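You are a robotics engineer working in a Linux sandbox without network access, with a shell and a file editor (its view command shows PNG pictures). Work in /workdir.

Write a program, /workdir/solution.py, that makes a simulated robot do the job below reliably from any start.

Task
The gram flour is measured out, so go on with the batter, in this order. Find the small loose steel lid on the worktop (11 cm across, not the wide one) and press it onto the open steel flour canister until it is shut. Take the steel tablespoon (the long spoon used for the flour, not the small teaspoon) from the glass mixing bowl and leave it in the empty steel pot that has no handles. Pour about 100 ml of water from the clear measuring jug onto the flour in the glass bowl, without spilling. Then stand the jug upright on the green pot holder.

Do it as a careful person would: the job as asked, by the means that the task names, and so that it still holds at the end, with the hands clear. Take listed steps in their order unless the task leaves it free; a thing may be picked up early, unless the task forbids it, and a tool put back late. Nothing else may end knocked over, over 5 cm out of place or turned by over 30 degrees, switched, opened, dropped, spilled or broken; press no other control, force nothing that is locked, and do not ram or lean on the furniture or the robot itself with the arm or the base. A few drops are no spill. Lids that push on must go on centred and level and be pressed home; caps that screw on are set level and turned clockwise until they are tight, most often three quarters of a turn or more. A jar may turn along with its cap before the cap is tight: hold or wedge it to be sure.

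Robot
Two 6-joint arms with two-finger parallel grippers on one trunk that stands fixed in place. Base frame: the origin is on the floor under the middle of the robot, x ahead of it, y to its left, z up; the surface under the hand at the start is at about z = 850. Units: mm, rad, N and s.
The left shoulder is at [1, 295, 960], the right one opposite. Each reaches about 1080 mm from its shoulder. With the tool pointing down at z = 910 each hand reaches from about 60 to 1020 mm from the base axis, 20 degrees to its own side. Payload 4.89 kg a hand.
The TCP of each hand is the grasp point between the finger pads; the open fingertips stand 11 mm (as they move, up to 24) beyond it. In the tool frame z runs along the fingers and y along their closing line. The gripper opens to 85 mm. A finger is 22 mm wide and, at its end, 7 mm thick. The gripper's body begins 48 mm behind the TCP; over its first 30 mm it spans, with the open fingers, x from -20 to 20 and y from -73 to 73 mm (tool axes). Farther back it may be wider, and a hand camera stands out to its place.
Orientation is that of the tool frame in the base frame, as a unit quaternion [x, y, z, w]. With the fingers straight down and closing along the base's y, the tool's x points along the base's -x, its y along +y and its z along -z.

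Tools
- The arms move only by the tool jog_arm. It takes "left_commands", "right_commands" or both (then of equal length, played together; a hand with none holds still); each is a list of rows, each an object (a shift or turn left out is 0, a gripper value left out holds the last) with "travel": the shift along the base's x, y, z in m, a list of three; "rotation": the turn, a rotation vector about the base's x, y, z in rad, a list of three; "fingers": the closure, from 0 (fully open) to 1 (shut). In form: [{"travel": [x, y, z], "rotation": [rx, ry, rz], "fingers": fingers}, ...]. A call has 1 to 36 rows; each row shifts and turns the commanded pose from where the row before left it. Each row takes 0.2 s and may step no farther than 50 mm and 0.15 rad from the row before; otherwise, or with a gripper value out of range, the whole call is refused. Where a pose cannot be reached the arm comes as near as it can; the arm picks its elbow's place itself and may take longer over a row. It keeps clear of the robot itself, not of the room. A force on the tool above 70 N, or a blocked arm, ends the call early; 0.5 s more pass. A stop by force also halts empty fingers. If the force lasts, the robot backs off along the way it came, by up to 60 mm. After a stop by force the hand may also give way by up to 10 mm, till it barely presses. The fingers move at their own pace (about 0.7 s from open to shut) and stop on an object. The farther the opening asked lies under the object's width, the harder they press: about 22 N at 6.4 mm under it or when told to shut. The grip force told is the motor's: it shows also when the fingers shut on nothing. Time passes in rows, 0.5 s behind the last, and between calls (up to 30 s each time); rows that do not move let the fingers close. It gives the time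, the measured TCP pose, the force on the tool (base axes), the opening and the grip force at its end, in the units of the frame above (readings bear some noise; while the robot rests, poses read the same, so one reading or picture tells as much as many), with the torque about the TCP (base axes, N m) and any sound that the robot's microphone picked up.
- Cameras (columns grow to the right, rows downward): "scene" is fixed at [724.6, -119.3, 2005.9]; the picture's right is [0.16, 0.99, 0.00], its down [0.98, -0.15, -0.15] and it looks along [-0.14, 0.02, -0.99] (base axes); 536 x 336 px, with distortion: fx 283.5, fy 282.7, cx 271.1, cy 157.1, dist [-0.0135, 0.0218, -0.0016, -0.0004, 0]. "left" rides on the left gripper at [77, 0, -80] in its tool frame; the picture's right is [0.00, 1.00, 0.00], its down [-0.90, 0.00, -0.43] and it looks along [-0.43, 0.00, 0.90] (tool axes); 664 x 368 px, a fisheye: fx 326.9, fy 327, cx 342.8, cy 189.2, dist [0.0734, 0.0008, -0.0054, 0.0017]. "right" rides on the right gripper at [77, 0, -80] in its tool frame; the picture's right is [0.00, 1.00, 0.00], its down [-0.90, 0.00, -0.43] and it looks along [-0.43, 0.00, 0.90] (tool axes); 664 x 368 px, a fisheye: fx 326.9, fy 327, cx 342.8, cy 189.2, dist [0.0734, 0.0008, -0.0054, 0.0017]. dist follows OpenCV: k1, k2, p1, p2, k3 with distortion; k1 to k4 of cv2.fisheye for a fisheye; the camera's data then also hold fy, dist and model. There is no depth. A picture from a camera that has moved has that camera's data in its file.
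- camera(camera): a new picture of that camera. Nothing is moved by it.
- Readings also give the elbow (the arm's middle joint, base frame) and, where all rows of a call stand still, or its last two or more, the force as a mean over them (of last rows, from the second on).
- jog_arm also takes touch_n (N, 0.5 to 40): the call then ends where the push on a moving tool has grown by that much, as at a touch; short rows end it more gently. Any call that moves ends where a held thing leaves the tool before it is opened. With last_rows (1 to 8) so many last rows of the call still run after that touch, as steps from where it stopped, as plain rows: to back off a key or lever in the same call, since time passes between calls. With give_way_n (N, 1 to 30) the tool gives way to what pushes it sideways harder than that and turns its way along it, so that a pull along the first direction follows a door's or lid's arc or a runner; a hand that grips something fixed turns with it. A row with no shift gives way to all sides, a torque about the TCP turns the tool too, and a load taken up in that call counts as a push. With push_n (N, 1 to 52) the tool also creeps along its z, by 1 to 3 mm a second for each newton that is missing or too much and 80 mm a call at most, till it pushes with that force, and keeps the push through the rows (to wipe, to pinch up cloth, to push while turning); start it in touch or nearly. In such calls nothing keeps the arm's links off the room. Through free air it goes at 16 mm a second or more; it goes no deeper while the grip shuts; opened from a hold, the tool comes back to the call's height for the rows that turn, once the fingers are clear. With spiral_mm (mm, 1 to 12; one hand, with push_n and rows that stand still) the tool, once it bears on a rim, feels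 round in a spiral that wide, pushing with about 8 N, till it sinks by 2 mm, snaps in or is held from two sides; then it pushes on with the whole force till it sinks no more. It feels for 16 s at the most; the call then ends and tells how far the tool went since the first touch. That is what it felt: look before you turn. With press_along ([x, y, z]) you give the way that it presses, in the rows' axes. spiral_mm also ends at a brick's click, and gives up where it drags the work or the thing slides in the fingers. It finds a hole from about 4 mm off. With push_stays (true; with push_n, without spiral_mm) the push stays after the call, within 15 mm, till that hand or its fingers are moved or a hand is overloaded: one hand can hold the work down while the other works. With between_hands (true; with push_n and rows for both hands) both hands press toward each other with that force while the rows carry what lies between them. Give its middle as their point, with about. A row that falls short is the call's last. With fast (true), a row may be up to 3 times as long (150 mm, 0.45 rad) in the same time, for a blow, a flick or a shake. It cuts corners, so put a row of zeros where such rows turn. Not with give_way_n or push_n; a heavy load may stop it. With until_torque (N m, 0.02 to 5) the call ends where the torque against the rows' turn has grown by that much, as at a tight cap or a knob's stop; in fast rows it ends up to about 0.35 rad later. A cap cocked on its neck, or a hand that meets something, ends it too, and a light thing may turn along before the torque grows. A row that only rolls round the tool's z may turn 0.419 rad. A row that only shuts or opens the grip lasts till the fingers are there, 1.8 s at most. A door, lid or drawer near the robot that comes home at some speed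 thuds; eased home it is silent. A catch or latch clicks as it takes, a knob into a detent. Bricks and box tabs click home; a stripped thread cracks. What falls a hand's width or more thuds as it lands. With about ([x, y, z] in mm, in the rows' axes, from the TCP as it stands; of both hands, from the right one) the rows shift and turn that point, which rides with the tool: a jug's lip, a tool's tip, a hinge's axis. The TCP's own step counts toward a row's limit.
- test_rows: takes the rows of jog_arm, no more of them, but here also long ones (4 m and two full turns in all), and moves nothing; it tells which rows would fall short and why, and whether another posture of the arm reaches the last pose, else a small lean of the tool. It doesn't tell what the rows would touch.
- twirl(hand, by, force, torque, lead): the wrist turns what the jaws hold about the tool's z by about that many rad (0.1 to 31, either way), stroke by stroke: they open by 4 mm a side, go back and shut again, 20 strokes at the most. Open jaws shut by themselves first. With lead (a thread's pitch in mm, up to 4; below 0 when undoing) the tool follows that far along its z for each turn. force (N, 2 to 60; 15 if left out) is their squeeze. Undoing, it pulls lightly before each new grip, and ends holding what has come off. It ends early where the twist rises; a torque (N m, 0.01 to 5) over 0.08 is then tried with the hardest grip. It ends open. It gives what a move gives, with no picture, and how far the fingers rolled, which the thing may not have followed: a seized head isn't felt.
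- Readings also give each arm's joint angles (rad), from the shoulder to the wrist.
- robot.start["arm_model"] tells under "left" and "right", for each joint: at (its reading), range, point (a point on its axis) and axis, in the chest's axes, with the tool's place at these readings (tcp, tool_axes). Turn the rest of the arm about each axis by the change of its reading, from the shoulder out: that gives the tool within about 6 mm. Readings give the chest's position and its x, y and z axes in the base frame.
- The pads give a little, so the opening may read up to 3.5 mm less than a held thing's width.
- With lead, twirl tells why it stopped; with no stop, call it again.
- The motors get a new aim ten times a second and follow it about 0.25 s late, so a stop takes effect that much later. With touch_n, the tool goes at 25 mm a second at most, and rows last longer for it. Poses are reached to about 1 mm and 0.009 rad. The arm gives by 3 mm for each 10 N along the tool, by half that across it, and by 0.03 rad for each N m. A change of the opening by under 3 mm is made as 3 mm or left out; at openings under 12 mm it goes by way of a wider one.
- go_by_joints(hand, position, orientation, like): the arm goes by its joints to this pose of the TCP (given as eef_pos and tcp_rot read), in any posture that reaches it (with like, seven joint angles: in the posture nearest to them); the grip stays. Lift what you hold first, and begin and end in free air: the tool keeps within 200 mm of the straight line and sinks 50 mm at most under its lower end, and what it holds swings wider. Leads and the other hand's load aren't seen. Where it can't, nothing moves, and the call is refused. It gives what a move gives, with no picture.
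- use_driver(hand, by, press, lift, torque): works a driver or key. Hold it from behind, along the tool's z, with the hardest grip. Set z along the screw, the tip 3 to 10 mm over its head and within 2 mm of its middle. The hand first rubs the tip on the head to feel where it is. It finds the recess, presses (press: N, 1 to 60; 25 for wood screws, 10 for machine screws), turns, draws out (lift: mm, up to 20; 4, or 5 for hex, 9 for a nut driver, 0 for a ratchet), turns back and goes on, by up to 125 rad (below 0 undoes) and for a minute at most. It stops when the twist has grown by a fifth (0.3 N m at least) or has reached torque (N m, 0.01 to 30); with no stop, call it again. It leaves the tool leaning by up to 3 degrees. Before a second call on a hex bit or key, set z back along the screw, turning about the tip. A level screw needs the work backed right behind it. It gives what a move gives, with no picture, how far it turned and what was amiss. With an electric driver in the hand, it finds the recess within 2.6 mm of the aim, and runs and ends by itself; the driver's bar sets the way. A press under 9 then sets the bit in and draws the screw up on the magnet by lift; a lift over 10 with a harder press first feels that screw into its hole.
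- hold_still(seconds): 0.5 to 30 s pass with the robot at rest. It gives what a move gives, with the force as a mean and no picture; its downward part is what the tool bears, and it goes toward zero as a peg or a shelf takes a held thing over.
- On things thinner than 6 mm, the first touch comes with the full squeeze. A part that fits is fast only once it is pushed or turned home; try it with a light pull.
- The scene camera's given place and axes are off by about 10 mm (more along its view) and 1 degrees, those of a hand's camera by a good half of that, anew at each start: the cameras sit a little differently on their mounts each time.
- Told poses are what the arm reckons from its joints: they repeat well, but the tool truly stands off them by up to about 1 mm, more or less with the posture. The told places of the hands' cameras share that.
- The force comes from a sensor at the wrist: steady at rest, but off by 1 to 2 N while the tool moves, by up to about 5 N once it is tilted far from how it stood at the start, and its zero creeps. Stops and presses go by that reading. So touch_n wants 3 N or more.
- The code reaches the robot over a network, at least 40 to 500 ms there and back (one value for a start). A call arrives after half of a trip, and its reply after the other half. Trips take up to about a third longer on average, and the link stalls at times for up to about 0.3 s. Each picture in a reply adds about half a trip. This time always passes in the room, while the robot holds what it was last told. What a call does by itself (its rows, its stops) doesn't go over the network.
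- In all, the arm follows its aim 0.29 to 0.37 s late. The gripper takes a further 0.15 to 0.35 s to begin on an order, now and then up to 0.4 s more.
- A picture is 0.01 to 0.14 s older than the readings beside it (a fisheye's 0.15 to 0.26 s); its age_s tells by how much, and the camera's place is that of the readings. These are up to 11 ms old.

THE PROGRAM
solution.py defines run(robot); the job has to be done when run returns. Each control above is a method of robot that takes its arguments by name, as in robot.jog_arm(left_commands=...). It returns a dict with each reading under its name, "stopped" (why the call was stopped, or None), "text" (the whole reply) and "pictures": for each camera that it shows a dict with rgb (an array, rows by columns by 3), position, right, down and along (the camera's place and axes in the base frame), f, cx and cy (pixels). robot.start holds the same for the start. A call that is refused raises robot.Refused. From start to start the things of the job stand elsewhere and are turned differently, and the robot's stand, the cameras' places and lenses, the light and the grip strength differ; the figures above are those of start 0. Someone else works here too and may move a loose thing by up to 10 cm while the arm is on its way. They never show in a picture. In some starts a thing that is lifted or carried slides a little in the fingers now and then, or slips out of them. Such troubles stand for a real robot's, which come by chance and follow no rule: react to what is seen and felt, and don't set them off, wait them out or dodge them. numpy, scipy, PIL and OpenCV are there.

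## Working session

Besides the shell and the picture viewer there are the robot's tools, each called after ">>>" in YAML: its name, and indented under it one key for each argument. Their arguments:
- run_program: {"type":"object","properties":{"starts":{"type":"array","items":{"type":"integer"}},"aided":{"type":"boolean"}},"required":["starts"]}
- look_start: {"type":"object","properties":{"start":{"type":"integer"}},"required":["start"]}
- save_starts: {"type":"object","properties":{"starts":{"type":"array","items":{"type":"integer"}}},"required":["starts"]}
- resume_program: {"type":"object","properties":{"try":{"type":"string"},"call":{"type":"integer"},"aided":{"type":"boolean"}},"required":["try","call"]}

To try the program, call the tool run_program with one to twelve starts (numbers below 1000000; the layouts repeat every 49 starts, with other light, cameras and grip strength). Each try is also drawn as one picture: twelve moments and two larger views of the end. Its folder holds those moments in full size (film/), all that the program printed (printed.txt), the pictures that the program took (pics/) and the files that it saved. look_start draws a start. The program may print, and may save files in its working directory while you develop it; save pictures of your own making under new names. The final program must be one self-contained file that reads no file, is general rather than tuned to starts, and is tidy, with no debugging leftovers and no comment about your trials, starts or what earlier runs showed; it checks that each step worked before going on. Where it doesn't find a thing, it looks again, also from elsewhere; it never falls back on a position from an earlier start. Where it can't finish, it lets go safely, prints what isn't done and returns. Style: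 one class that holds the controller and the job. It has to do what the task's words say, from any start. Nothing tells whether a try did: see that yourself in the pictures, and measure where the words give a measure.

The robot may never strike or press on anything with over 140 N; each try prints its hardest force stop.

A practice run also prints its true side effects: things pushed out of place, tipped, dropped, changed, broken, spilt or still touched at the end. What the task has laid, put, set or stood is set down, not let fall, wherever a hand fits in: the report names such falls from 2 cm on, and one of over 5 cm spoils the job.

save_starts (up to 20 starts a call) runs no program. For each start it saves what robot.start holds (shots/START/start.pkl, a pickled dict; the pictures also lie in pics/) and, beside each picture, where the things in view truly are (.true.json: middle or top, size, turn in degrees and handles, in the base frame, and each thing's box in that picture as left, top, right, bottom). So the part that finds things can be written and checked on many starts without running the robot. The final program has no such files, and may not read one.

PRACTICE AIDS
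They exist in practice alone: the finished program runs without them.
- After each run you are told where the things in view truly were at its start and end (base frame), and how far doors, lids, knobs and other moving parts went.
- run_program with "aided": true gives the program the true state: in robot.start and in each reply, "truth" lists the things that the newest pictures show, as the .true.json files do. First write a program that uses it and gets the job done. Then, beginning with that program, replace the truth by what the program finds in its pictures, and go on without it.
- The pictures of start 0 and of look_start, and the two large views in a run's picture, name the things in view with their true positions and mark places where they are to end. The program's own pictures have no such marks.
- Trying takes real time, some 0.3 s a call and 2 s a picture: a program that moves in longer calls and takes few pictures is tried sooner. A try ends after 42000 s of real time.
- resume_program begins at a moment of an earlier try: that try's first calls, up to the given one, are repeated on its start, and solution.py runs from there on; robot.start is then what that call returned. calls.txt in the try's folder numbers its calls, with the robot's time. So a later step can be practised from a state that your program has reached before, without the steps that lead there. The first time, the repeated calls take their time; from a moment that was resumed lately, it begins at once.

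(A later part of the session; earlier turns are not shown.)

```bash
cd /workdir/dev; sed -n 830,1240p main.py
```

```text
        return False

    def squeeze(self):
        """The force with which the hands press on the lid."""
        return self.force("left") @ heading(self.sides["left"]) - self.rest_force

    def squeeze_lid(self, newtons):
        for _ in range(4):
            lack = newtons - self.squeeze()
            if abs(lack) < 1.5:
                break
            for hand, side in self.sides.items():
                self.trim[hand] -= heading(side) * np.clip(lack / 4, -1.5, 1.5)
            if not self.steer_lid([self.lid] * 3):
                break

    def true_up_lid(self):
        """Takes out what the arms give under the squeeze, without changing it."""
        axis = heading(self.sides["right"])
        off = {hand: pose[0] - self.pose(hand)[0] for hand, pose in self.lid_hands(*self.lid).items()}
        for hand in HANDS:
            self.trim[hand] += off[hand] - axis * ((off[hand] - off["left"]) @ axis)
        return self.steer_lid([self.lid] * 4)

    def held_lid(self, views):
        """Where the lid is seen to be, if it sits between the fingers as it should; else None."""
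        centre, tilt = self.lid[0], self.lid[1] * np.cross(Z, heading(self.sides["right"]))
        seen = fit_lid(views, centre, tilt)
        if seen is None or apart(seen[0], centre) > 6 or abs(seen[0][2] - centre[2]) > 3.5:
            return None
        return seen[0] if np.linalg.norm(seen[1] - tilt) < 2.8 else None

    def take_lid(self):
        canister, lid = self.find("canister", "left"), self.find("lid", "left")
        self.choose_sides(lid, canister)
        axis = heading(self.sides["right"])
        self.travel(self.lid_hands(lid + 175 * Z, standoff=25), 0.0)
        self.settle(self.lid_hands(lid + 135 * Z, standoff=8))
        lid = spot("lid", [self.view("left")], lid, 30)
        if lid is None or apart(lid, self.at["lid"]) > 5:
            return False
        if self.move(self.lid_hands(lid + 30 * Z, standoff=8), step=5, rest=1, touch_n=6):
            return False
        self.settle(self.lid_hands(lid + 30 * Z, standoff=8))
        seen = fit_lid([self.view(hand) for hand in HANDS], lid, doubt=0.1)
        if seen is None or apart(seen[0], lid) > 5:
            return False
        lid = at_height(seen[0], TOP)
        if self.move(self.lid_hands(lid, standoff=8), step=4, touch_n=6):
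            return False
        self.shift("left", 10 * axis, step=2.5, rest=2)
        self.rest_force = self.force("left") @ -axis
        self.lid = (at_height(self.pose("left")[0], TOP) + LID_GRIP[0] * axis, 0.0)
        self.move({"right": self.lid_hands(self.lid[0], standoff=1.5)["right"]}, step=2, rest=1)
        self.trim = {hand: self.aim[hand][0] - pose[0] for hand, pose in self.lid_hands(*self.lid).items()}
        self.squeeze_lid(6)
        if not self.carry_lid(self.lid[0] + 8 * Z, step=2, rest=1):
            return False
        self.squeeze_lid(15)
        self.true_up_lid()
        return self.held_lid([self.view(hand) for hand in HANDS]) is not None

    def aim_lid(self):
        """Holds the lid over the canister, where both are in view. Gives the aim that centres it on the rim."""
        for _ in range(4):
            if not self.carry_lid(self.at["canister"] + (HEIGHT["canister"] + 100) * Z, step=15, rest=3):
                return None
            views = [self.view(hand) for hand in HANDS]
            lid, before = self.held_lid(views), self.at["canister"]
            rim, quality = fit_edges(
                lambda x: [(view, ring(at_height(x, TOP), RIMS["canister"][0], HEIGHT["canister"], side, 124))
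                           for view, side in zip(views, (self.sides[hand] for hand in HANDS))],
                before[:2], (5, 5), line=True)
            canister = at_height(rim, TOP) if quality > 0.5 else spot("canister", views, before)
            if lid is None or canister is None:
                return None
            self.at["canister"] = canister
            if quality > 0.5 and apart(canister, before) < 4:
                return canister + HEIGHT["canister"] * Z + self.lid[0] - lid
        return None

    def load(self):
        """The upward force on the held lid."""
        return sum(self.force(hand)[2] for hand in HANDS)

    def hook_lid(self, rim):
        """Hooks the lid's low edge over the rim and levels it while drawing it along, so that the canister follows
        and stays centred; then lowers it till it is felt to bear. False if an edge met the rim."""
        def hooked(drawn, tilt=LID_TILT, depth=3.0):
            return rim + drawn * heading(self.sides["left"]) + (52 * np.sin(np.radians(tilt)) - depth) * Z, tilt

        if not (self.carry_lid(*hooked(-7, 0, -20), step=12) and self.carry_lid(*hooked(-7, depth=-6), step=2.5, rest=3)
                and self.true_up_lid()):
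            return False
        free = self.load()
        if not (self.carry_lid(*hooked(-7), step=1.5) and self.carry_lid(*hooked(2), rest=2)):
            return False
        for tilt in (6, 5, 4, 3, 2, 1, 0):
            if not self.carry_lid(*hooked(10 - tilt, tilt, 3.5 - tilt / 16), step=0.4, rest=1) or self.load() > free + 3.5:
                return False
        if not (self.carry_lid(*hooked(9, 0, 4), rest=2) and self.true_up_lid()):
            return False
        for depth in (7, 10, 14, 15.5, 17):
            if not self.carry_lid(*hooked(9, 0, depth), rest=3):
                return False
            if self.snapped or self.load() > free + (3 if depth > 10 else 8):
                break
        return True

    def lid_is_on(self, rim):
        """Whether the lid is seen to be down over the rim all round."""
        seen = fit_lid([self.view(hand) for hand in HANDS], self.lid[0])
        return seen is not None and seen[0][2] + 56 * np.radians(np.linalg.norm(seen[1])) < rim[2] - 3

    def unhook_lid(self, free):
        """Lifts the lid off the rim, rocking it if the canister's weight comes along. False if it stays stuck."""
        low = self.lid[0]
        for _ in range(4):
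            self.carry_lid(low + 12 * Z, step=1.5, rest=3)
            if self.load() > free - 1.9:
                self.carry_lid(low + 25 * Z, step=2)
                return True
            self.steer_lid([(low + 4 * Z, tilt) for tilt in (0, 2, 4, 0, -4, 0, 4, 0, -4, 0)])
        self.carry_lid(low, rest=2)
        return False

    def seat_lid(self):
        """Sets the lid on the canister and lets go of it there. False if it is still to be done."""
        if not self.carry_lid(at_height(self.lid[0], TOP + HEIGHT["canister"] + 20), step=15):
            return False
        for _ in range(3):
            rim = self.aim_lid()
            if rim is None:
                return False
            free = self.load()
            hooked = self.hook_lid(rim)
            self.at["canister"] = at_height(self.lid[0], TOP)
            if self.snapped or (hooked and self.lid_is_on(rim)) or not self.unhook_lid(free):
                self.release_lid()
                return True
            self.squeeze_lid(15)
        return False

    def release_lid(self):
        """Moves the hands apart, and then up over the canister."""
        self.aim.update({hand: self.pose(hand) for hand in HANDS})
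        self.lid = None
        self.move({hand: (self.aim[hand][0] + 9 * heading(side), leaning(side, LID_LEAN))
                   for hand, side in self.sides.items()}, step=3)
        self.lift_hands()

    def lift_hands(self):
        self.move({hand: (at_height(p, max(p[2], TOP + 195)), R) for hand, (p, R) in self.aim.items()}, step=12)

    def put_lid_back(self):
        """Sets the lid down where it was taken from, if it is still in the hands, and draws them back."""
        if self.lid is None:
            self.lift_hands()
            return
        seen = fit_lid([self.view(hand) for hand in HANDS], self.lid[0])
        if self.squeeze() > 4.5 if seen is None else seen[0][2] > TOP + 3:
            sunk = 3 if seen is None else self.lid[0][2] - seen[0][2]
            if apart(self.lid[0], self.at["lid"]) > 15:
                high = TOP + HEIGHT["canister"] + 25
                self.carry_lid(at_height(self.lid[0], max(self.lid[0][2], high)), step=10)
                self.carry_lid(at_height(self.at["lid"], high), step=12)
            self.carry_lid(at_height(self.lid[0], TOP + max(sunk, 0) + 1), step=8, rest=1)
        self.release_lid()

    def press_lid(self):
        """Presses the lid's middle with closed fingers till it snaps home or is felt to have sunk."""
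        self.park("right")
        over = (self.at["canister"] + (HEIGHT["canister"] + 42) * Z, leaning(self.sides["left"], 0))
        self.move({"left": raised(over, 60)}, fingers=1.0)

        def feel():
            self.settle({"left": over})
            touched = self.shift("left", -22 * Z, step=3, touch_n=4)
            return self.pose("left")[0][2] if touched else None

        now = feel()
        for newtons in (48, 52, 52):
            if now is None:
                break
            before = now
            self.play({"left": [self.aim["left"]] * 12}, push_n=newtons)
            self.aim["left"] = self.pose("left")
            self.shift("left", 35 * Z, step=8, rest=1)
            now = feel()
            if now is not None and (self.snapped or now < before - 0.7):
                break
        if now is None or now > TOP + HEIGHT["canister"] + 30:
            raise RuntimeError("the lid did not go home")
        self.park("left")

    # The spoon

    def move_spoon(self):
        self.find("pot holder", "right")
        self.find("pot", "right")
        for _ in range(5):
            lean = self.take_spoon()
            if lean is not None and self.lay_spoon(lean):
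                return
            self.let_go()
            self.withdraw("right")
        raise RuntimeError("the tablespoon could not be moved")

    def take_spoon(self):
        """Pinches the end of the handle by its edges and lifts it out. Gives the tool's lean, or None."""
        bowl = self.find("bowl", "right")
        views = [self.view("right")] + [self.look("right", bowl + 90 * Z, 270, side, 28) for side in (-45, 45)]
        handle = spot_handle(views, "bowl", bowl)
        if handle is None:
            return None

        def grasp(lean):
            along = heading(handle[3]) * np.cos(np.radians(handle[4])) + Z * np.sin(np.radians(handle[4]))
            return backed((handle[:3] - 17 * along, leaning(handle[3], lean)), -3)

        def lifted(lean):
            p, R = grasp(lean)
            return [(p + out * heading(handle[3]) + up * Z, R) for out, up in ((12, 15), (45, 90), (130, 180))]

        lean = next((lean for lean in range(0, 30, 3)
                     if leeway("right", [backed(grasp(lean), 90), grasp(lean)] + lifted(lean)) > 5), 30)
        self.travel({"right": backed(grasp(lean), 90)}, 0.45)
        self.settle({"right": backed(grasp(lean), 90)})
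        view = self.view("right")
        seen, quality = fit_handle([view], handle)
        if quality < 0.4 or apart(seen, handle) > 5:
            return None
        handle = fit_handle(views + [view], handle)[0]
        self.move({"right": backed(grasp(lean), 40)}, step=12)
        if self.move({"right": grasp(lean)}, step=5, touch_n=5):
            return None
        self.grip("right", 1.0)
        if self.holds() and all(self.carry(pose, step=step) for pose, step in zip(lifted(lean), (5, 15, 25))):
            return lean
        return None

    def lay_spoon(self, lean):
        """Stands the spoon's bowl in the pot with the handle over the rim, and checks that it stays there."""
        for _ in range(4):
            pot = self.at["pot"]

            def merit(side):
                room = min(apart(pot + 110 * heading(side), self.at[name]) for name in ("canister", "pot holder"))
                return min(room, 150) - 0.1 * abs(wrapped(side - homeward("right", pot)))

            side = max(range(-180, 180, 10), key=merit)
            over = (pot + 97 * heading(side) + 280 * Z, leaning(side, lean - 10))
            self.travel({"right": over})
            self.settle({"right": over})
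            seen = spot("pot", [self.view("right")], pot)
            if seen is not None and apart(seen, pot) < 4:
                break
            if seen is None:
                self.park_with_spoon()
                seen = self.watch("pot", "left", pot)
                self.park("left")
            self.at["pot"] = pot if seen is None else seen
        else:
            return False
        if not self.carry(raised(over, -115), step=20):
            return False
        self.set_down(over[0][2] - 195, 0.5)
        pot = self.find("pot", "right")
        views = [self.look("right", pot + 60 * heading(side) + 90 * Z, 240, wrapped(side - homeward("right", pot)) + turn, 25)
                 for turn in (-35, 35)]
        return spot_handle(views, "pot", pot, side + np.arange(-45, 45, 1.5)) is not None

    def park_with_spoon(self):
        self.travel({"right": (np.array([500.0, -330.0, TOP + 350]), self.aim["right"][1])})

    # The jug

    def locate_jug(self, aside=0.0):
        """Finds the standing jug and the way that its spout points. Gives the water in it in ml, or None."""
        decoys = []
        for attempt in range(4):
            foot = self.find("jug", "right", decoys)
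            views = [self.view("right")]
            views += [self.look("right", foot + 70 * Z, 300, side + aside - 12 * attempt, 42) for side in (10, -55)]
            foot, way, quality = fit_jug(views, foot, spout_way(views, foot))
            if quality > 0.55:
                self.at["jug"], self.spout = at_height(foot, self.at["jug"][2]), wrapped(way)
                return water_in_jug(views[1:], self.at["jug"])
            if quality < 0.45:
                decoys.append(foot)
        raise RuntimeError("the jug was not seen clearly")

    def take_jug(self, grip):
        """Pinches the jug's wall. False if the jug is no longer there or the pinch is empty."""
        pose = holding(grip, self.at["jug"], self.spout)
        self.travel({"right": backed(pose, 130)}, 0.56)
        self.settle({"right": backed(pose, 75)})
        foot, way, quality = fit_jug([self.view("right")], self.at["jug"], self.spout)
        if quality > 0.3 and apart(foot, self.at["jug"]) < 5 and not self.move({"right": pose}, step=6, touch_n=5):
            self.grip("right", 1.0)
            self.pinch = self.width()
            if self.holds():
                return True
            self.grip("right", 0.56)
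        self.withdraw("right")
        return False

    def slack(self):
        """How much thinner the pinch has got, as it does when the jug's curved wall slides off the pads."""
        return max(self.pinch - self.width(), 0.0)

    def carry_jug(self, pose, step, rest=0):
        """False if the jug did not get there, or has slid too far to go on with it."""
        return self.carry(pose, step, rest) and self.slack() < SLACK

    def shift_jug(self, goal, turns, lift, onto=None):
        """Carries the jug upright to a place on the worktop, or onto the named thing, and stands it there."""
        foot, way = self.at["jug"], self.spout
        others = [(self.at[name], RIMS[name][-1]) for name in ("bowl", "pot")]
        grip, turn = plan_jug_carry(foot, way, goal, turns, others)
        if not self.take_jug(grip):
            return
        course = [raised(holding(grip, *jug_course(foot, way, goal, turn, u)), lift)
                  for u in shares(max(abs(turn) / 4.5, apart(foot, goal) / 16), ease=True, rest=2)]
        if self.carry_jug(raised(holding(grip, foot, way), lift), 10) and self.carry_along(course):
            seen = self.glance(onto) if onto else None
            if seen is not None and apart(seen, goal) > 15:
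                goal = at_height(seen, goal[2])
                self.carry(raised(holding(grip, goal, way + turn), lift), 12)
            if lift > 45:
                self.carry(raised(holding(grip, goal, way + turn), 45), 12)
            self.at["jug"] = goal
        self.set_down(self.at["jug"][2] + grip[0][2] - 3, 0.56, touches=2)

    def pour_water(self):
        """Brings the jug to where the arm can pour from, then pours in goes and reads the level after each."""
        bowl = self.find("bowl", "right")
        full, meant, extra, unclear = None, None, 0.0, 0
        for _ in range(12):
            water = self.locate_jug(18 * (unclear % 4))
            unclear = unclear + 1 if water is None else 0
            if unclear > 2:
                water = meant  # the tilt of a whole pour is a measure too
            if water is not None:
                full = water if full is None else full
                if full - water > POUR_ML - 13:
                    print(f"Poured about {full - water:.0f} ml.")
                    return
                if meant is not None:
                    extra, meant = extra + np.clip(water - meant, 0, 30), None
            stand, turn = bowl + [-150, -190, 0], wrapped(POUR_WAY - self.spout)
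            if abs(turn) > 12 or apart(self.at["jug"], stand) > 25:
                self.shift_jug(stand, (turn, turn - np.copysign(360, turn)), 28)
            elif water is not None:
                if self.pour(bowl, tilt_that_keeps(full - POUR_ML - extra)):
                    meant = full - POUR_ML
                else:
                    bowl = self.find("bowl", "right")
        raise RuntimeError("the water could not be measured out")

    def pour(self, bowl, tilt):
        """Tips the jug so far over the bowl and stands it back. False if it was not tipped that far."""
        grip = rim_pinch(-153, 28, 1, 117)
        if not self.take_jug(grip):
            return False
        standing = holding(grip, self.at["jug"], self.spout)
        way = []

        def reach(pose, step, rest=0):
            way.append(pose)
            return self.carry_jug(pose, step, rest)

        def bowl_in_place():
            score, seen = candidates([self.view("right")], "bowl", bowl, 120, 1.25, 1)[0]
            return score > 1.1 and apart(seen, bowl) < 22

        tipped = (reach(raised(standing, 115), 12) and reach(tipping(grip, bowl, 28), 16, rest=2) and bowl_in_place()
                  and reach(tipping(grip, bowl, 38), 16) and reach(tipping(grip, bowl, 48), 8, rest=1))
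        slid = self.slack() > 0.25
        if tipped:
            tilt -= 1.6 if slid else 0  # a jug that has slid may hang steeper by that much
            tipped = self.carry_along([tipping(grip, bowl, 48 + u * (tilt - 48)) for u in shares(2 * (tilt - 48), rest=15)])
        else:
            way.pop()
        for pose in way[::-1]:
            if self.holds():
                self.carry(raised(pose, 0 if self.slack() < SLACK else 35), 16)
        if self.holds() and self.slack() < SLACK:
            self.carry(raised(standing, 45), 16)
        self.set_down(standing[0][2] - 3, 0.62, touches=2)
        return tipped and not slid

    def stand_jug(self):
        holder = self.find("pot holder", "right")
        for _ in range(4):
            self.shift_jug(holder + HEIGHT["pot holder"] * Z, range(-90, 91, 30), 110, "pot holder")
            holder = self.find("pot holder", "right")
            if apart(self.find("jug", "right"), holder) < 30:
                return
            self.locate_jug()
        raise RuntimeError("the jug could not be stood on the pot holder")


def run(robot):
    Cook(robot).work()
```

```bash
cd /workdir; cat dev/rep.sh; cat dev/build.py; cat dev/ed.py
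```

```text
#!/bin/bash
# condensed report of a run
for d in $(ls -d /workdir/runs/$1_start* | sort -t t -k3 -n); do echo "== ${d##*/}: $(head -1 $d/printed.txt | cut -c1-120)"; grep -E "STOP|SHORT|MOVED|> (take_lid|hook_lid|seat_lid|take_spoon|lay_spoon|take_jug|pour) .*= (False|None)|= None|survey" $d/notes.txt | grep -vE "press_lid|shift_jug #|survey #0|MOVED gram" | sed -e 's/stopped in row//' -e 's/the held thing left the tool/LEFT/' | cut -c1-140 | head -${2:-12}; echo "   ml:" $(grep water_in $d/notes.txt | awk '{print int($5)}') "| tilt" $(grep "> pour " $d/notes.txt | sed 's/.*\] \([0-9.]*\)) = \(.\).*/\1\2/') "| jugs" $(grep -c "> shift_jug" $d/notes.txt); done
import sys
s=open('/workdir/dev/main.py').read()
if 'final' not in sys.argv: s+=open('/workdir/dev/tail.py').read()
for a in sys.argv[1:]:
    if a=='lid': s+='\nCook.move_spoon = Cook.pour_water = Cook.stand_jug = lambda s: None\n'
    elif a.endswith('.py'): s+='\n'+open('/workdir/dev/'+a).read()
open('/workdir/solution.py','w').write(s); compile(s,'s','exec')
class Ed:
    def __init__(s,f='/workdir/dev/main.py'): s.f=f; s.s=open(f).read()
    def __call__(s,a,b,n=1):
        assert s.s.count(a)==n or (n==0 and s.s.count(a)),(a,s.s.count(a)); s.s=s.s.replace(a,b)
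    def between(s,a,b,new):
        assert s.s.count(a)==1,(a,s.s.count(a)); i=s.s.index(a); j=s.s.index(b,i+len(a)); s.s=s.s[:i]+new+s.s[j:]
    def save(s): compile(s.s,'m','exec'); open(s.f,'w').write(s.s)
```

```bash
cd /workdir/dev; cp main.py main_040.py; cat tail.py; cat x7.py; grep -n "self.at\[" main.py | wc -l; ls /workdir/runs | tail -15
```

```text
# ---- dev logging ----
import builtins, pickle, sys, traceback, time
np.set_printoptions(precision=1, suppress=True, linewidth=200)
LOG, TRUTH, CUR = [], {}, {}
NAMES = {'lid': 'gram flour canister lid', 'canister': 'gram flour canister', 'pot': 'small steel pot', 'bowl': 'glass mixing bowl', 'spoon': 'steel tablespoon', 'jug': 'measuring jug', 'pot holder': 'pot holder'}
def note(*a): builtins.print('%5.0f' % CUR['c'].state['time_s'], *a, file=open('notes.txt', 'a'))
def short(v):
    if isinstance(v, (tuple, list)): return '(' + ' '.join(short(x) for x in v) + ')'
    if isinstance(v, np.ndarray): return str(v) if v.ndim == 1 else 'M'
    if isinstance(v, dict): return 'V'
    if isinstance(v, (float, np.floating)): return '%.2f' % v
    return str(v)[:30]
def true(n):
    t = TRUTH.get(NAMES[n]); return '' if not t else 'T%s y%d t%d' % ([int(x) for x in t['centre']], t['yaw'], t['tilt'])
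class Spy:
    def __init__(s, r): s.r = r; s.start = r.start; s.Refused = r.Refused
    def see(s, reply):
        t = reply.get('truth') or []
        for t in (t['things'] if isinstance(t, dict) else t):
            o = TRUTH.get(t['name']); TRUTH[t['name']] = t
            if o and t['name'] not in ('soup spoon', NAMES['lid'], NAMES['spoon'], NAMES['jug']) and np.linalg.norm(np.array(o['centre']) - t['centre']) > 3: note('MOVED', t['name'], o['centre'], t['centre'])
        who = '/'.join(f.name for f in traceback.extract_stack()[:-2] if f.name in TOPS)
        if reply.get('stopped'): note('STOP' if 'as much as' not in reply['stopped'] else 'touch', who, reply['stopped'][:62] if 'as much as' not in reply['stopped'] else '', 'z %.1f %.1f' % (reply['left_eef_pos'][2], reply['right_eef_pos'][2]), 'w%.1f' % reply['right_gripper_width'])
        x = [l for l in reply['text'].split('\n') if not l.startswith(('left', 'right', 'chest', 'time', 'stopped', 'taken', 'truth')) and l]
        if x: note('TEXT', who, str(x)[:200])
        return reply
    def jog_arm(s, **k): return s.see(s.r.jog_arm(**k))
    def test_rows(s, **k):
        r = s.r.test_rows(**k); note('test', r['text'][:150]); return r
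    def camera(s, **k): return s.see(s.r.camera(**k))
    def __getattr__(s, n): return getattr(s.r, n)
TOPS = {n for n in dir(Cook) if n not in ('work', 'rows', 'play', 'move', 'shift', 'view', 'close_canister', 'move_spoon', 'steer_lid') and not n.startswith('_')}
_view = Cook.view
def view(self, camera):
    v = _view(self, camera); p = self.state['pictures'][camera]
    who = '/'.join(f.name for f in traceback.extract_stack()[:-1] if f.name in TOPS)
    LOG.append(dict(tag=who, cam=camera, mount=self.mount[camera], at=dict(self.at), spout=self.spout, sides=dict(self.sides), lid=self.lid, pic={k: x for k, x in p.items() if k != 'rgb'}, truth=dict(TRUTH), read={k: x for k, x in self.state.items() if k not in ('pictures', 'truth', 'arm_model', 'text')}))
    v['n'] = len(LOG) - 1
    return v
Cook.view = view
_play = Cook.play
def play(self, paths, *a, **k):
    r = _play(self, paths, *a, **k)
    if self.lid is not None:
        ax = heading(self.sides['right']); B = np.array([ax, np.cross(Z, ax), Z]); c = self.lid[0]; q = self.state
        builtins.print('%5.0f' % q['time_s'], traceback.extract_stack()[-3].name[:9].ljust(9), 'z%.0f t%.1f' % (c[2], self.lid[1]), 'L', B @ (self.pose('left')[0] - c), 'R', B @ (self.pose('right')[0] - c), 'F', B @ self.force('left'), B @ self.force('right'), 'w', q['left_gripper_width'], q['right_gripper_width'], 'g', q['left_grip_force'], q['right_grip_force'], 'STOP' if r else '', file=open('lid.txt', 'a'))
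    if self.lid is None and self.holds(): builtins.print('%5.0f' % self.state['time_s'], '/'.join(f.name for f in traceback.extract_stack() if f.name in TOPS)[-40:], self.pose('right')[0], 'w', self.width(), 'F', self.force('right'), 'T', self.state['right_wrist_torque'], file=open('held.txt', 'a'))
    for h in paths:
        gap = np.linalg.norm(self.pose(h)[0] - paths[h][-1][0])
        if r in (None, 'out of reach') and gap > (8 if self.lid is None else 14) and 'push_n' not in k: note('SHORT', h, round(gap), '/'.join(f.name for f in traceback.extract_stack() if f.name in TOPS), paths[h][-1][0])
    return r
Cook.play = play
def spy(owner, name, thing=None, args=0):
    f = getattr(owner, name) if owner else globals()[name]
    def g(*a, **k):
        r = f(*a, **k); n = thing(a) if callable(thing) else thing
        note(' ' if not owner else '>', name, '#%d' % (len(LOG) - 1), short(a[bool(owner):bool(owner) + args]) if args else '', '=', short(r), true(n) if n else '', 'w%.1f' % CUR['c'].width() if owner and n in ('jug', 'spoon') else '', '')
        if name == 'take_lid': note('side', CUR['c'].sides['right'])
        return r
    setattr(owner, name, g) if owner else globals().__setitem__(name, g)
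spy(None, 'spot', lambda a: a[0], 1); spy(None, 'fit_mount'); spy(None, 'fit_lid', 'lid'); spy(None, 'spot_handle', 'spoon'); spy(None, 'water_in_jug'); spy(None, 'fit_jug', 'jug')
for n, t, k in (('take_lid', 'lid', 0), ('hook_lid', 'lid', 0), ('seat_lid', 'lid', 0), ('press_lid', 'lid', 0), ('take_spoon', 'spoon', 0), ('lay_spoon', 'spoon', 0), ('take_jug', 'jug', 0), ('shift_jug', 'jug', 1), ('pour', 'jug', 2), ('survey', None, 1)):
    if hasattr(Cook, n): spy(Cook, n, t, k)
def run(robot):
    c = CUR['c'] = Cook(Spy(robot))
    try: c.work()
    finally: pickle.dump(LOG, open('log.pkl', 'wb'))
def close_canister(self):
    self.calibrate("right"); self.park("right"); self.calibrate("left")
    k = 0; TR = 7
    def out(*a): builtins.print(*a, file=open('trials.txt', 'a'))
    load = self.load
    def can(): return TRUTH[NAMES['canister']]
    def lid(): return TRUTH[NAMES['lid']]
    def rel(): return (can()['yaw'] - lid()['yaw']) % 22.5
    def twist(by):
        s0 = self.sides['right']; T0 = dict(self.trim); U = shares(max(2, abs(by) / 1.5), rest=1)
        self.play({h: [(lid_hands(s0 + by * u, *self.lid)[h][0] + turned(Z, by * u) @ T0[h], lid_hands(s0 + by * u, *self.lid)[h][1]) for u in U] for h in HANDS})
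        self.sides = {h: s + by for h, s in self.sides.items()}; self.trim = {h: turned(Z, by) @ t for h, t in T0.items()}
    def seen_txt(axis):
        seen = fit_lid([self.view(h) for h in HANDS], self.lid[0])
        return seen, 'seen None' if seen is None else 'seen z%.1f tilt %.1f roll %.1f' % (seen[0][2], seen[1] @ np.cross(Z, axis), seen[1] @ axis)
    for j in range(6):
        if not self.take_lid(): out('TAKE FAILED'); self.put_lid_back(); self.park('right'); continue
        side0 = self.sides['right']
        self.carry_lid(at_height(self.lid[0], TOP + 145), step=15)
        while True:
            self.carry_lid(self.at["canister"] + 225 * Z, step=15, rest=1)
            want = (self.sides['right'] + rel() - 11.25 - side0 + 11.25) % 22.5 - 11.25 + side0
            twist(want - self.sides['right'])
            axis = heading(self.sides["right"]); across = np.cross(Z, axis)
            rim = self.aim_lid()
            if rim is None: out('AIM NONE', true('canister'), true('lid')); break
            free0 = load()
            k += 1; r0 = rel()
            c0 = np.array(can()['centre'], float); l0 = np.array(lid()['centre'], float) - 9 * Z
            err = l0 - self.lid[0] + rim - at_height(c0, 975)
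            def hooked(drawn, tilt=8, depth=3.0): return rim - drawn * axis + (52 * np.sin(np.radians(tilt)) - depth) * Z, tilt
            self.carry_lid(*hooked(-7, 0, -20), step=12); self.carry_lid(*hooked(-7, depth=-6), step=2.5, rest=3); self.true_up_lid()
            free = load()
            self.carry_lid(*hooked(-7), step=1.5); self.carry_lid(*hooked(2), rest=2)
            s = ['f%.1f' % (free - free0)]; ok = True
            for tilt in (6, 5, 4, 3, 2, 1, 0):
                self.carry_lid(*hooked(10 - tilt, tilt, 3.5 - tilt / 16), step=0.4, rest=1)
                if abs(load() - free) > 1.8: s.append('%d:%.1f' % (tilt, load() - free))
                if load() > free + 3.5: ok = False; break
            jam = False
            if ok:
                self.carry_lid(*hooked(9, 0, 4), rest=2); self.true_up_lid()
                bias = 0 if k < TR else (-2.5, 2.5)[k % 2]
                s.append('bias%.1f' % bias)
                for depth in (7, 10):
                    self.carry_lid(hooked(9, 0, depth)[0], bias, rest=3); s.append('D%d:%.1f l%d' % (depth, load() - free, lid()['tilt']))
                    if load() > free + 8: jam = True; break
                seen, t = seen_txt(axis); s.append(t)
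            out(k, 'OK  ' if ok and not jam else 'JAM ' if jam else 'FAIL', 'err %4.1f %4.1f %4.1f' % (err @ axis, err @ across, err[2]), 'rel %.0f>%.0f' % (r0, rel()), ' '.join(s))
            if jam or k >= TR + 3:
                self.at['lid'] = at_height(self.lid[0] if seen is None else seen[0], TOP)
                self.release_lid(); out('released', true('lid'), true('canister'))
                try: self.press_lid(); out('PRESSED', self.snapped, true('lid'), true('canister'))
                except RuntimeError as e: out('PRESS FAILED', self.snapped, true('lid'), true('canister'))
                return
            if ok and load() < free + 3: self.carry_lid(hooked(2, 0, 10)[0], bias, rest=1)
            self.at["canister"] = at_height(self.lid[0], TOP)
            low = self.lid[0]
            for n in range(6):
                self.carry_lid(low + 12 * Z, step=1.5, rest=3)
                out('   lift', 'canz', can()['centre'][2], 'load %.1f' % (load() - free0), '%.1f' % (load() - free))
                if can()['centre'][2] < 915: break
                self.steer_lid([(low + 4 * Z, tilt) for tilt in (0, 2, 4, 0, -4, 0, 4, 0, -4, 0)])
            self.carry_lid(low + 25 * Z, step=2)
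            self.squeeze_lid(15)
            if k % 4 == 0: break
        if self.lid is not None: self.carry_lid(at_height(self.lid[0], 1040), step=10); twist(side0 - self.sides['right'])
        self.put_lid_back(); self.park('right')
Cook.close_canister = close_canister
27
039_start339
039_start350
039_start378
040_start17
040_start401
040_start413
040_start422
040_start436
040_start445
040_start457
040_start468
040_start479
040_start486
040_start499
040_start5
```

```bash
cd /workdir/runs/040_start401; cut -c1-170 lid.txt | sed -n 8,45p
```

```text
  104 true_up_l z858 t0.0 L [-48.   -0.1  16.1] R [47.5  0.4 15.5] F [-14.8  -4.6  -0.4] [14.3  3.4 -0.7] w 85.9 85.9 g 0.4 0.8 
  108 carry_lid z858 t0.0 L [-47.8   0.  152.1] R [ 47.6   0.3 153.2] F [-15.   -4.6  -1.4] [15.3  3.7 -0.7] w 85.9 85.9 g 0.5 0.8 
  112 carry_lid z995 t0.0 L [-13.9 146.4  95.1] R [ 81.2 147.   96.6] F [-15.4  -2.9  -0.9] [14.8  1.4 -0.7] w 85.9 85.9 g 0.1 0.7 
  116 carry_lid z1075 t0.0 L [-37.3  -0.1 -65.4] R [ 58.    0.2 -64.9] F [-14.4  -2.9  -0.5] [14.2  2.4  0.4] w 85.9 85.9 g 0.3 0.5 
  118 carry_lid z994 t0.0 L [-45.2   0.5  16.2] R [49.3  0.5  1.7] F [-16.3  -3.4   1.5] [16.6  2.3 -2.5] w 85.9 85.9 g 0.9 0.1 
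  120 true_up_l z987 t8.0 L [-45.4   0.6  22.5] R [49.   0.6  8.4] F [-15.3  -3.7   1.7] [15.7  2.2 -2.6] w 85.9 85.9 g 0.2 0.4 
  122 carry_lid z987 t8.0 L [-45.5   0.1  13.1] R [48.9  0.7 -0.7] F [-15.7  -3.6   1.7] [15.9  2.6 -2. ] w 85.9 85.9 g 0.4 0.8 
  125 carry_lid z978 t8.0 L [-54.4   0.2  21.4] R [39.6  0.8  8.2] F [-13.6  -4.1   1.7] [16.   2.9 -2.5] w 85.9 85.9 g 0.4 0.8 
  128 carry_lid z978 t8.0 L [-48.4   0.3  18.1] R [46.4  0.4  9. ] F [-14.3  -4.2   0.7] [15.   3.3 -1.2] w 85.9 85.9 g 0.4 0.7 
  130 carry_lid z976 t6.0 L [-47.6   0.4  18. ] R [47.2  0.2 11.1] F [-13.7  -3.7   0.2] [15.3  3.1 -1.1] w 85.9 85.9 g 0.3 0.4 
  132 carry_lid z975 t5.0 L [-48.    0.1  17.2] R [46.9  0.3 12.2] F [-16.2  -4.4   0.8] [17.6  2.8 -0.9] w 85.9 85.9 g 0.1 0.6 
  133 carry_lid z974 t4.0 L [-48.    0.5  16.6] R [47.3  0.1 12.4] F [-15.7  -3.4  -0.3] [16.8  2.1 -1. ] w 85.9 85.9 g 0.2 1.0 
  135 carry_lid z973 t3.0 L [-48.3   0.2  15.8] R [46.8  0.3 13.7] F [-13.9  -4.    0.1] [15.1  2.8 -0.9] w 85.9 85.9 g 0.2 0.7 
  137 carry_lid z972 t2.0 L [-49.   -0.5  15.2] R [46.  -0.  14.7] F [-14.6  -3.3  -0.1] [15.8  2.2 -1.1] w 85.9 85.9 g 0.6 0.6 
  139 carry_lid z971 t1.0 L [-49.2  -0.2  13.5] R [45.9  0.  17.1] F [-14.3  -3.6  -1.2] [15.7  2.7  0.5] w 85.9 85.9 g 0.5 0.9 
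  141 carry_lid z970 t0.0 L [-47.7  -0.3  14.5] R [47.4 -0.1 18. ] F [-15.7  -3.4  -0.3] [14.5  2.6  0.8] w 85.9 85.9 g 0.1 0.2 
  142 true_up_l z970 t0.0 L [-48.1  -0.1  15.5] R [47.1 -0.2 18. ] F [-16.1  -4.1  -2.3] [15.5  3.1  6. ] w 85.9 86.5 g 0.4 0.9 
  145 carry_lid z970 t0.0 L [-48.6  -0.5  14.9] R [46.6 -0.3 15.6] F [-18.2  -3.6   4.2] [13.3  2.6  8.3] w 85.9 85.9 g 0.7 0.6 
  149 carry_lid z967 t0.0 L [-47.5  -0.4  27.3] R [47.6  0.2 25.3] F [-16.   -2.8  -1.9] [16.6  2.6 -1.9] w 85.9 85.9 g 0.1 0.8 
  152 unhook_li z979 t0.0 L [-47.6  -0.5   7.9] R [47.3 -0.3  6.4] F [-16.1  -3.2  -2.4] [15.9  2.9  0.5] w 85.9 85.9 g 0.0 0.7 
  155 carry_lid z971 t0.0 L [-47.4  -0.4  22.9] R [47.6  0.2 20.8] F [-15.4  -3.1  -1.8] [16.7  2.1 -2.2] w 85.9 85.9 g 0.7 0.7 
  158 unhook_li z979 t0.0 L [-47.6  -0.3   7. ] R [47.5  0.   6.9] F [-15.5  -2.6  -2.3] [15.8  2.8  0.9] w 85.9 85.9 g 0.6 0.4 
  161 carry_lid z971 t0.0 L [-47.9  -0.2  23.4] R [47.4 -0.1 21.2] F [-15.2  -3.3  -0.5] [15.   2.7 -1. ] w 85.9 85.9 g 0.1 0.6 
  163 carry_lid z979 t0.0 L [-48.   -0.2  28.7] R [47.3  0.1 26.3] F [-14.1  -3.4   0. ] [15.2  3.  -2. ] w 85.9 85.9 g 0.4 0.9 
  166 carry_lid z992 t0.0 L [-47.6   0.   98.5] R [47.   0.  97.1] F [-16.1  -4.4  -0.6] [15.7  3.6 -1.4] w 85.9 85.9 g 0.3 0.3 
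  170 carry_lid z1075 t0.0 L [-47.6   0.   15.4] R [47.   0.  14.2] F [-16.2  -4.5  -0.7] [16.   3.1 -1.3] w 85.9 85.9 g 0.3 1.0 
  174 carry_lid z1075 t0.0 L [ -78.1 -143.7  -60.4] R [  16.9 -143.7  -61.5] F [-15.2  -4.9   0.1] [15.7  4.3 -0.7] w 85.9 85.9 g 0.9 0.4 
  178 carry_lid z1000 t0.0 L [ -47.3    0.1 -132.5] R [  48.1   -0.  -135.7] F [-15.3  -4.    0.1] [14.6  4.2 -0.2] w 85.9 85.9 g 0.2 1.3 
  227 take_lid  z850 t0.0 L [-48.7  -0.3  15.9] R [49.8 -0.3 14.7] F [-3.2 -1.7 -0.7] [ 3.6  0.7 -0.5] w 85.6 85.2 g 0.0 0.6 
  228 squeeze_l z850 t0.0 L [-48.4  -0.4  15.8] R [49.6 -0.5 14.7] F [-4.  -2.9 -0.4] [ 4.6  1.9 -0.6] w 85.9 85.2 g 0.0 0.9 
  230 squeeze_l z850 t0.0 L [-48.7  -0.7  16.4] R [49.1 -0.7 14.6] F [-7.  -2.8 -0.5] [ 7.4  1.9 -0.5] w 85.9 85.2 g 0.3 0.4 
  232 carry_lid z850 t0.0 L [-48.1  -0.4  23.7] R [49.1  0.2 22. ] F [-7.  -2.5 -0.8] [ 6.   1.5 -0.9] w 85.9 85.2 g 0.3 0.5 
  233 squeeze_l z858 t0.0 L [-48.   -1.2  16.2] R [48.8  0.1 13.6] F [-9.1 -3.  -0.6] [ 9.1  2.3 -0.6] w 85.9 85.6 g 0.4 0.5 
  235 squeeze_l z858 t0.0 L [-47.9  -1.2  16.2] R [48.4 -0.3 13.5] F [-14.1  -5.   -0.3] [13.6  4.1 -1.1] w 85.9 85.6 g 0.2 0.7 
  236 squeeze_l z858 t0.0 L [-47.9  -1.2  16.2] R [48.4 -0.3 13.5] F [-13.9  -4.9  -0.5] [13.7  4.  -1.2] w 85.9 85.6 g 0.6 1.0 
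  238 squeeze_l z858 t0.0 L [-47.4  -1.3  16.6] R [48.9 -0.2 13.4] F [-15.5  -5.5  -0.2] [15.1  3.8 -1. ] w 86.5 85.6 g 0.4 0.1 
  240 true_up_l z858 t0.0 L [-48.2   0.1  15.6] R [47.9  0.8 14.8] F [-16.2  -6.2  -0.3] [15.7  5.4 -1.6] w 86.5 85.9 g 0.4 0.1 
  244 carry_lid z858 t0.0 L [-48.4  -0.7 151.7] R [ 47.6   0.4 153.2] F [-15.2  -5.9  -1.1] [14.2  4.3 -0.9] w 86.5 85.9 g 0.2 0.4 
```

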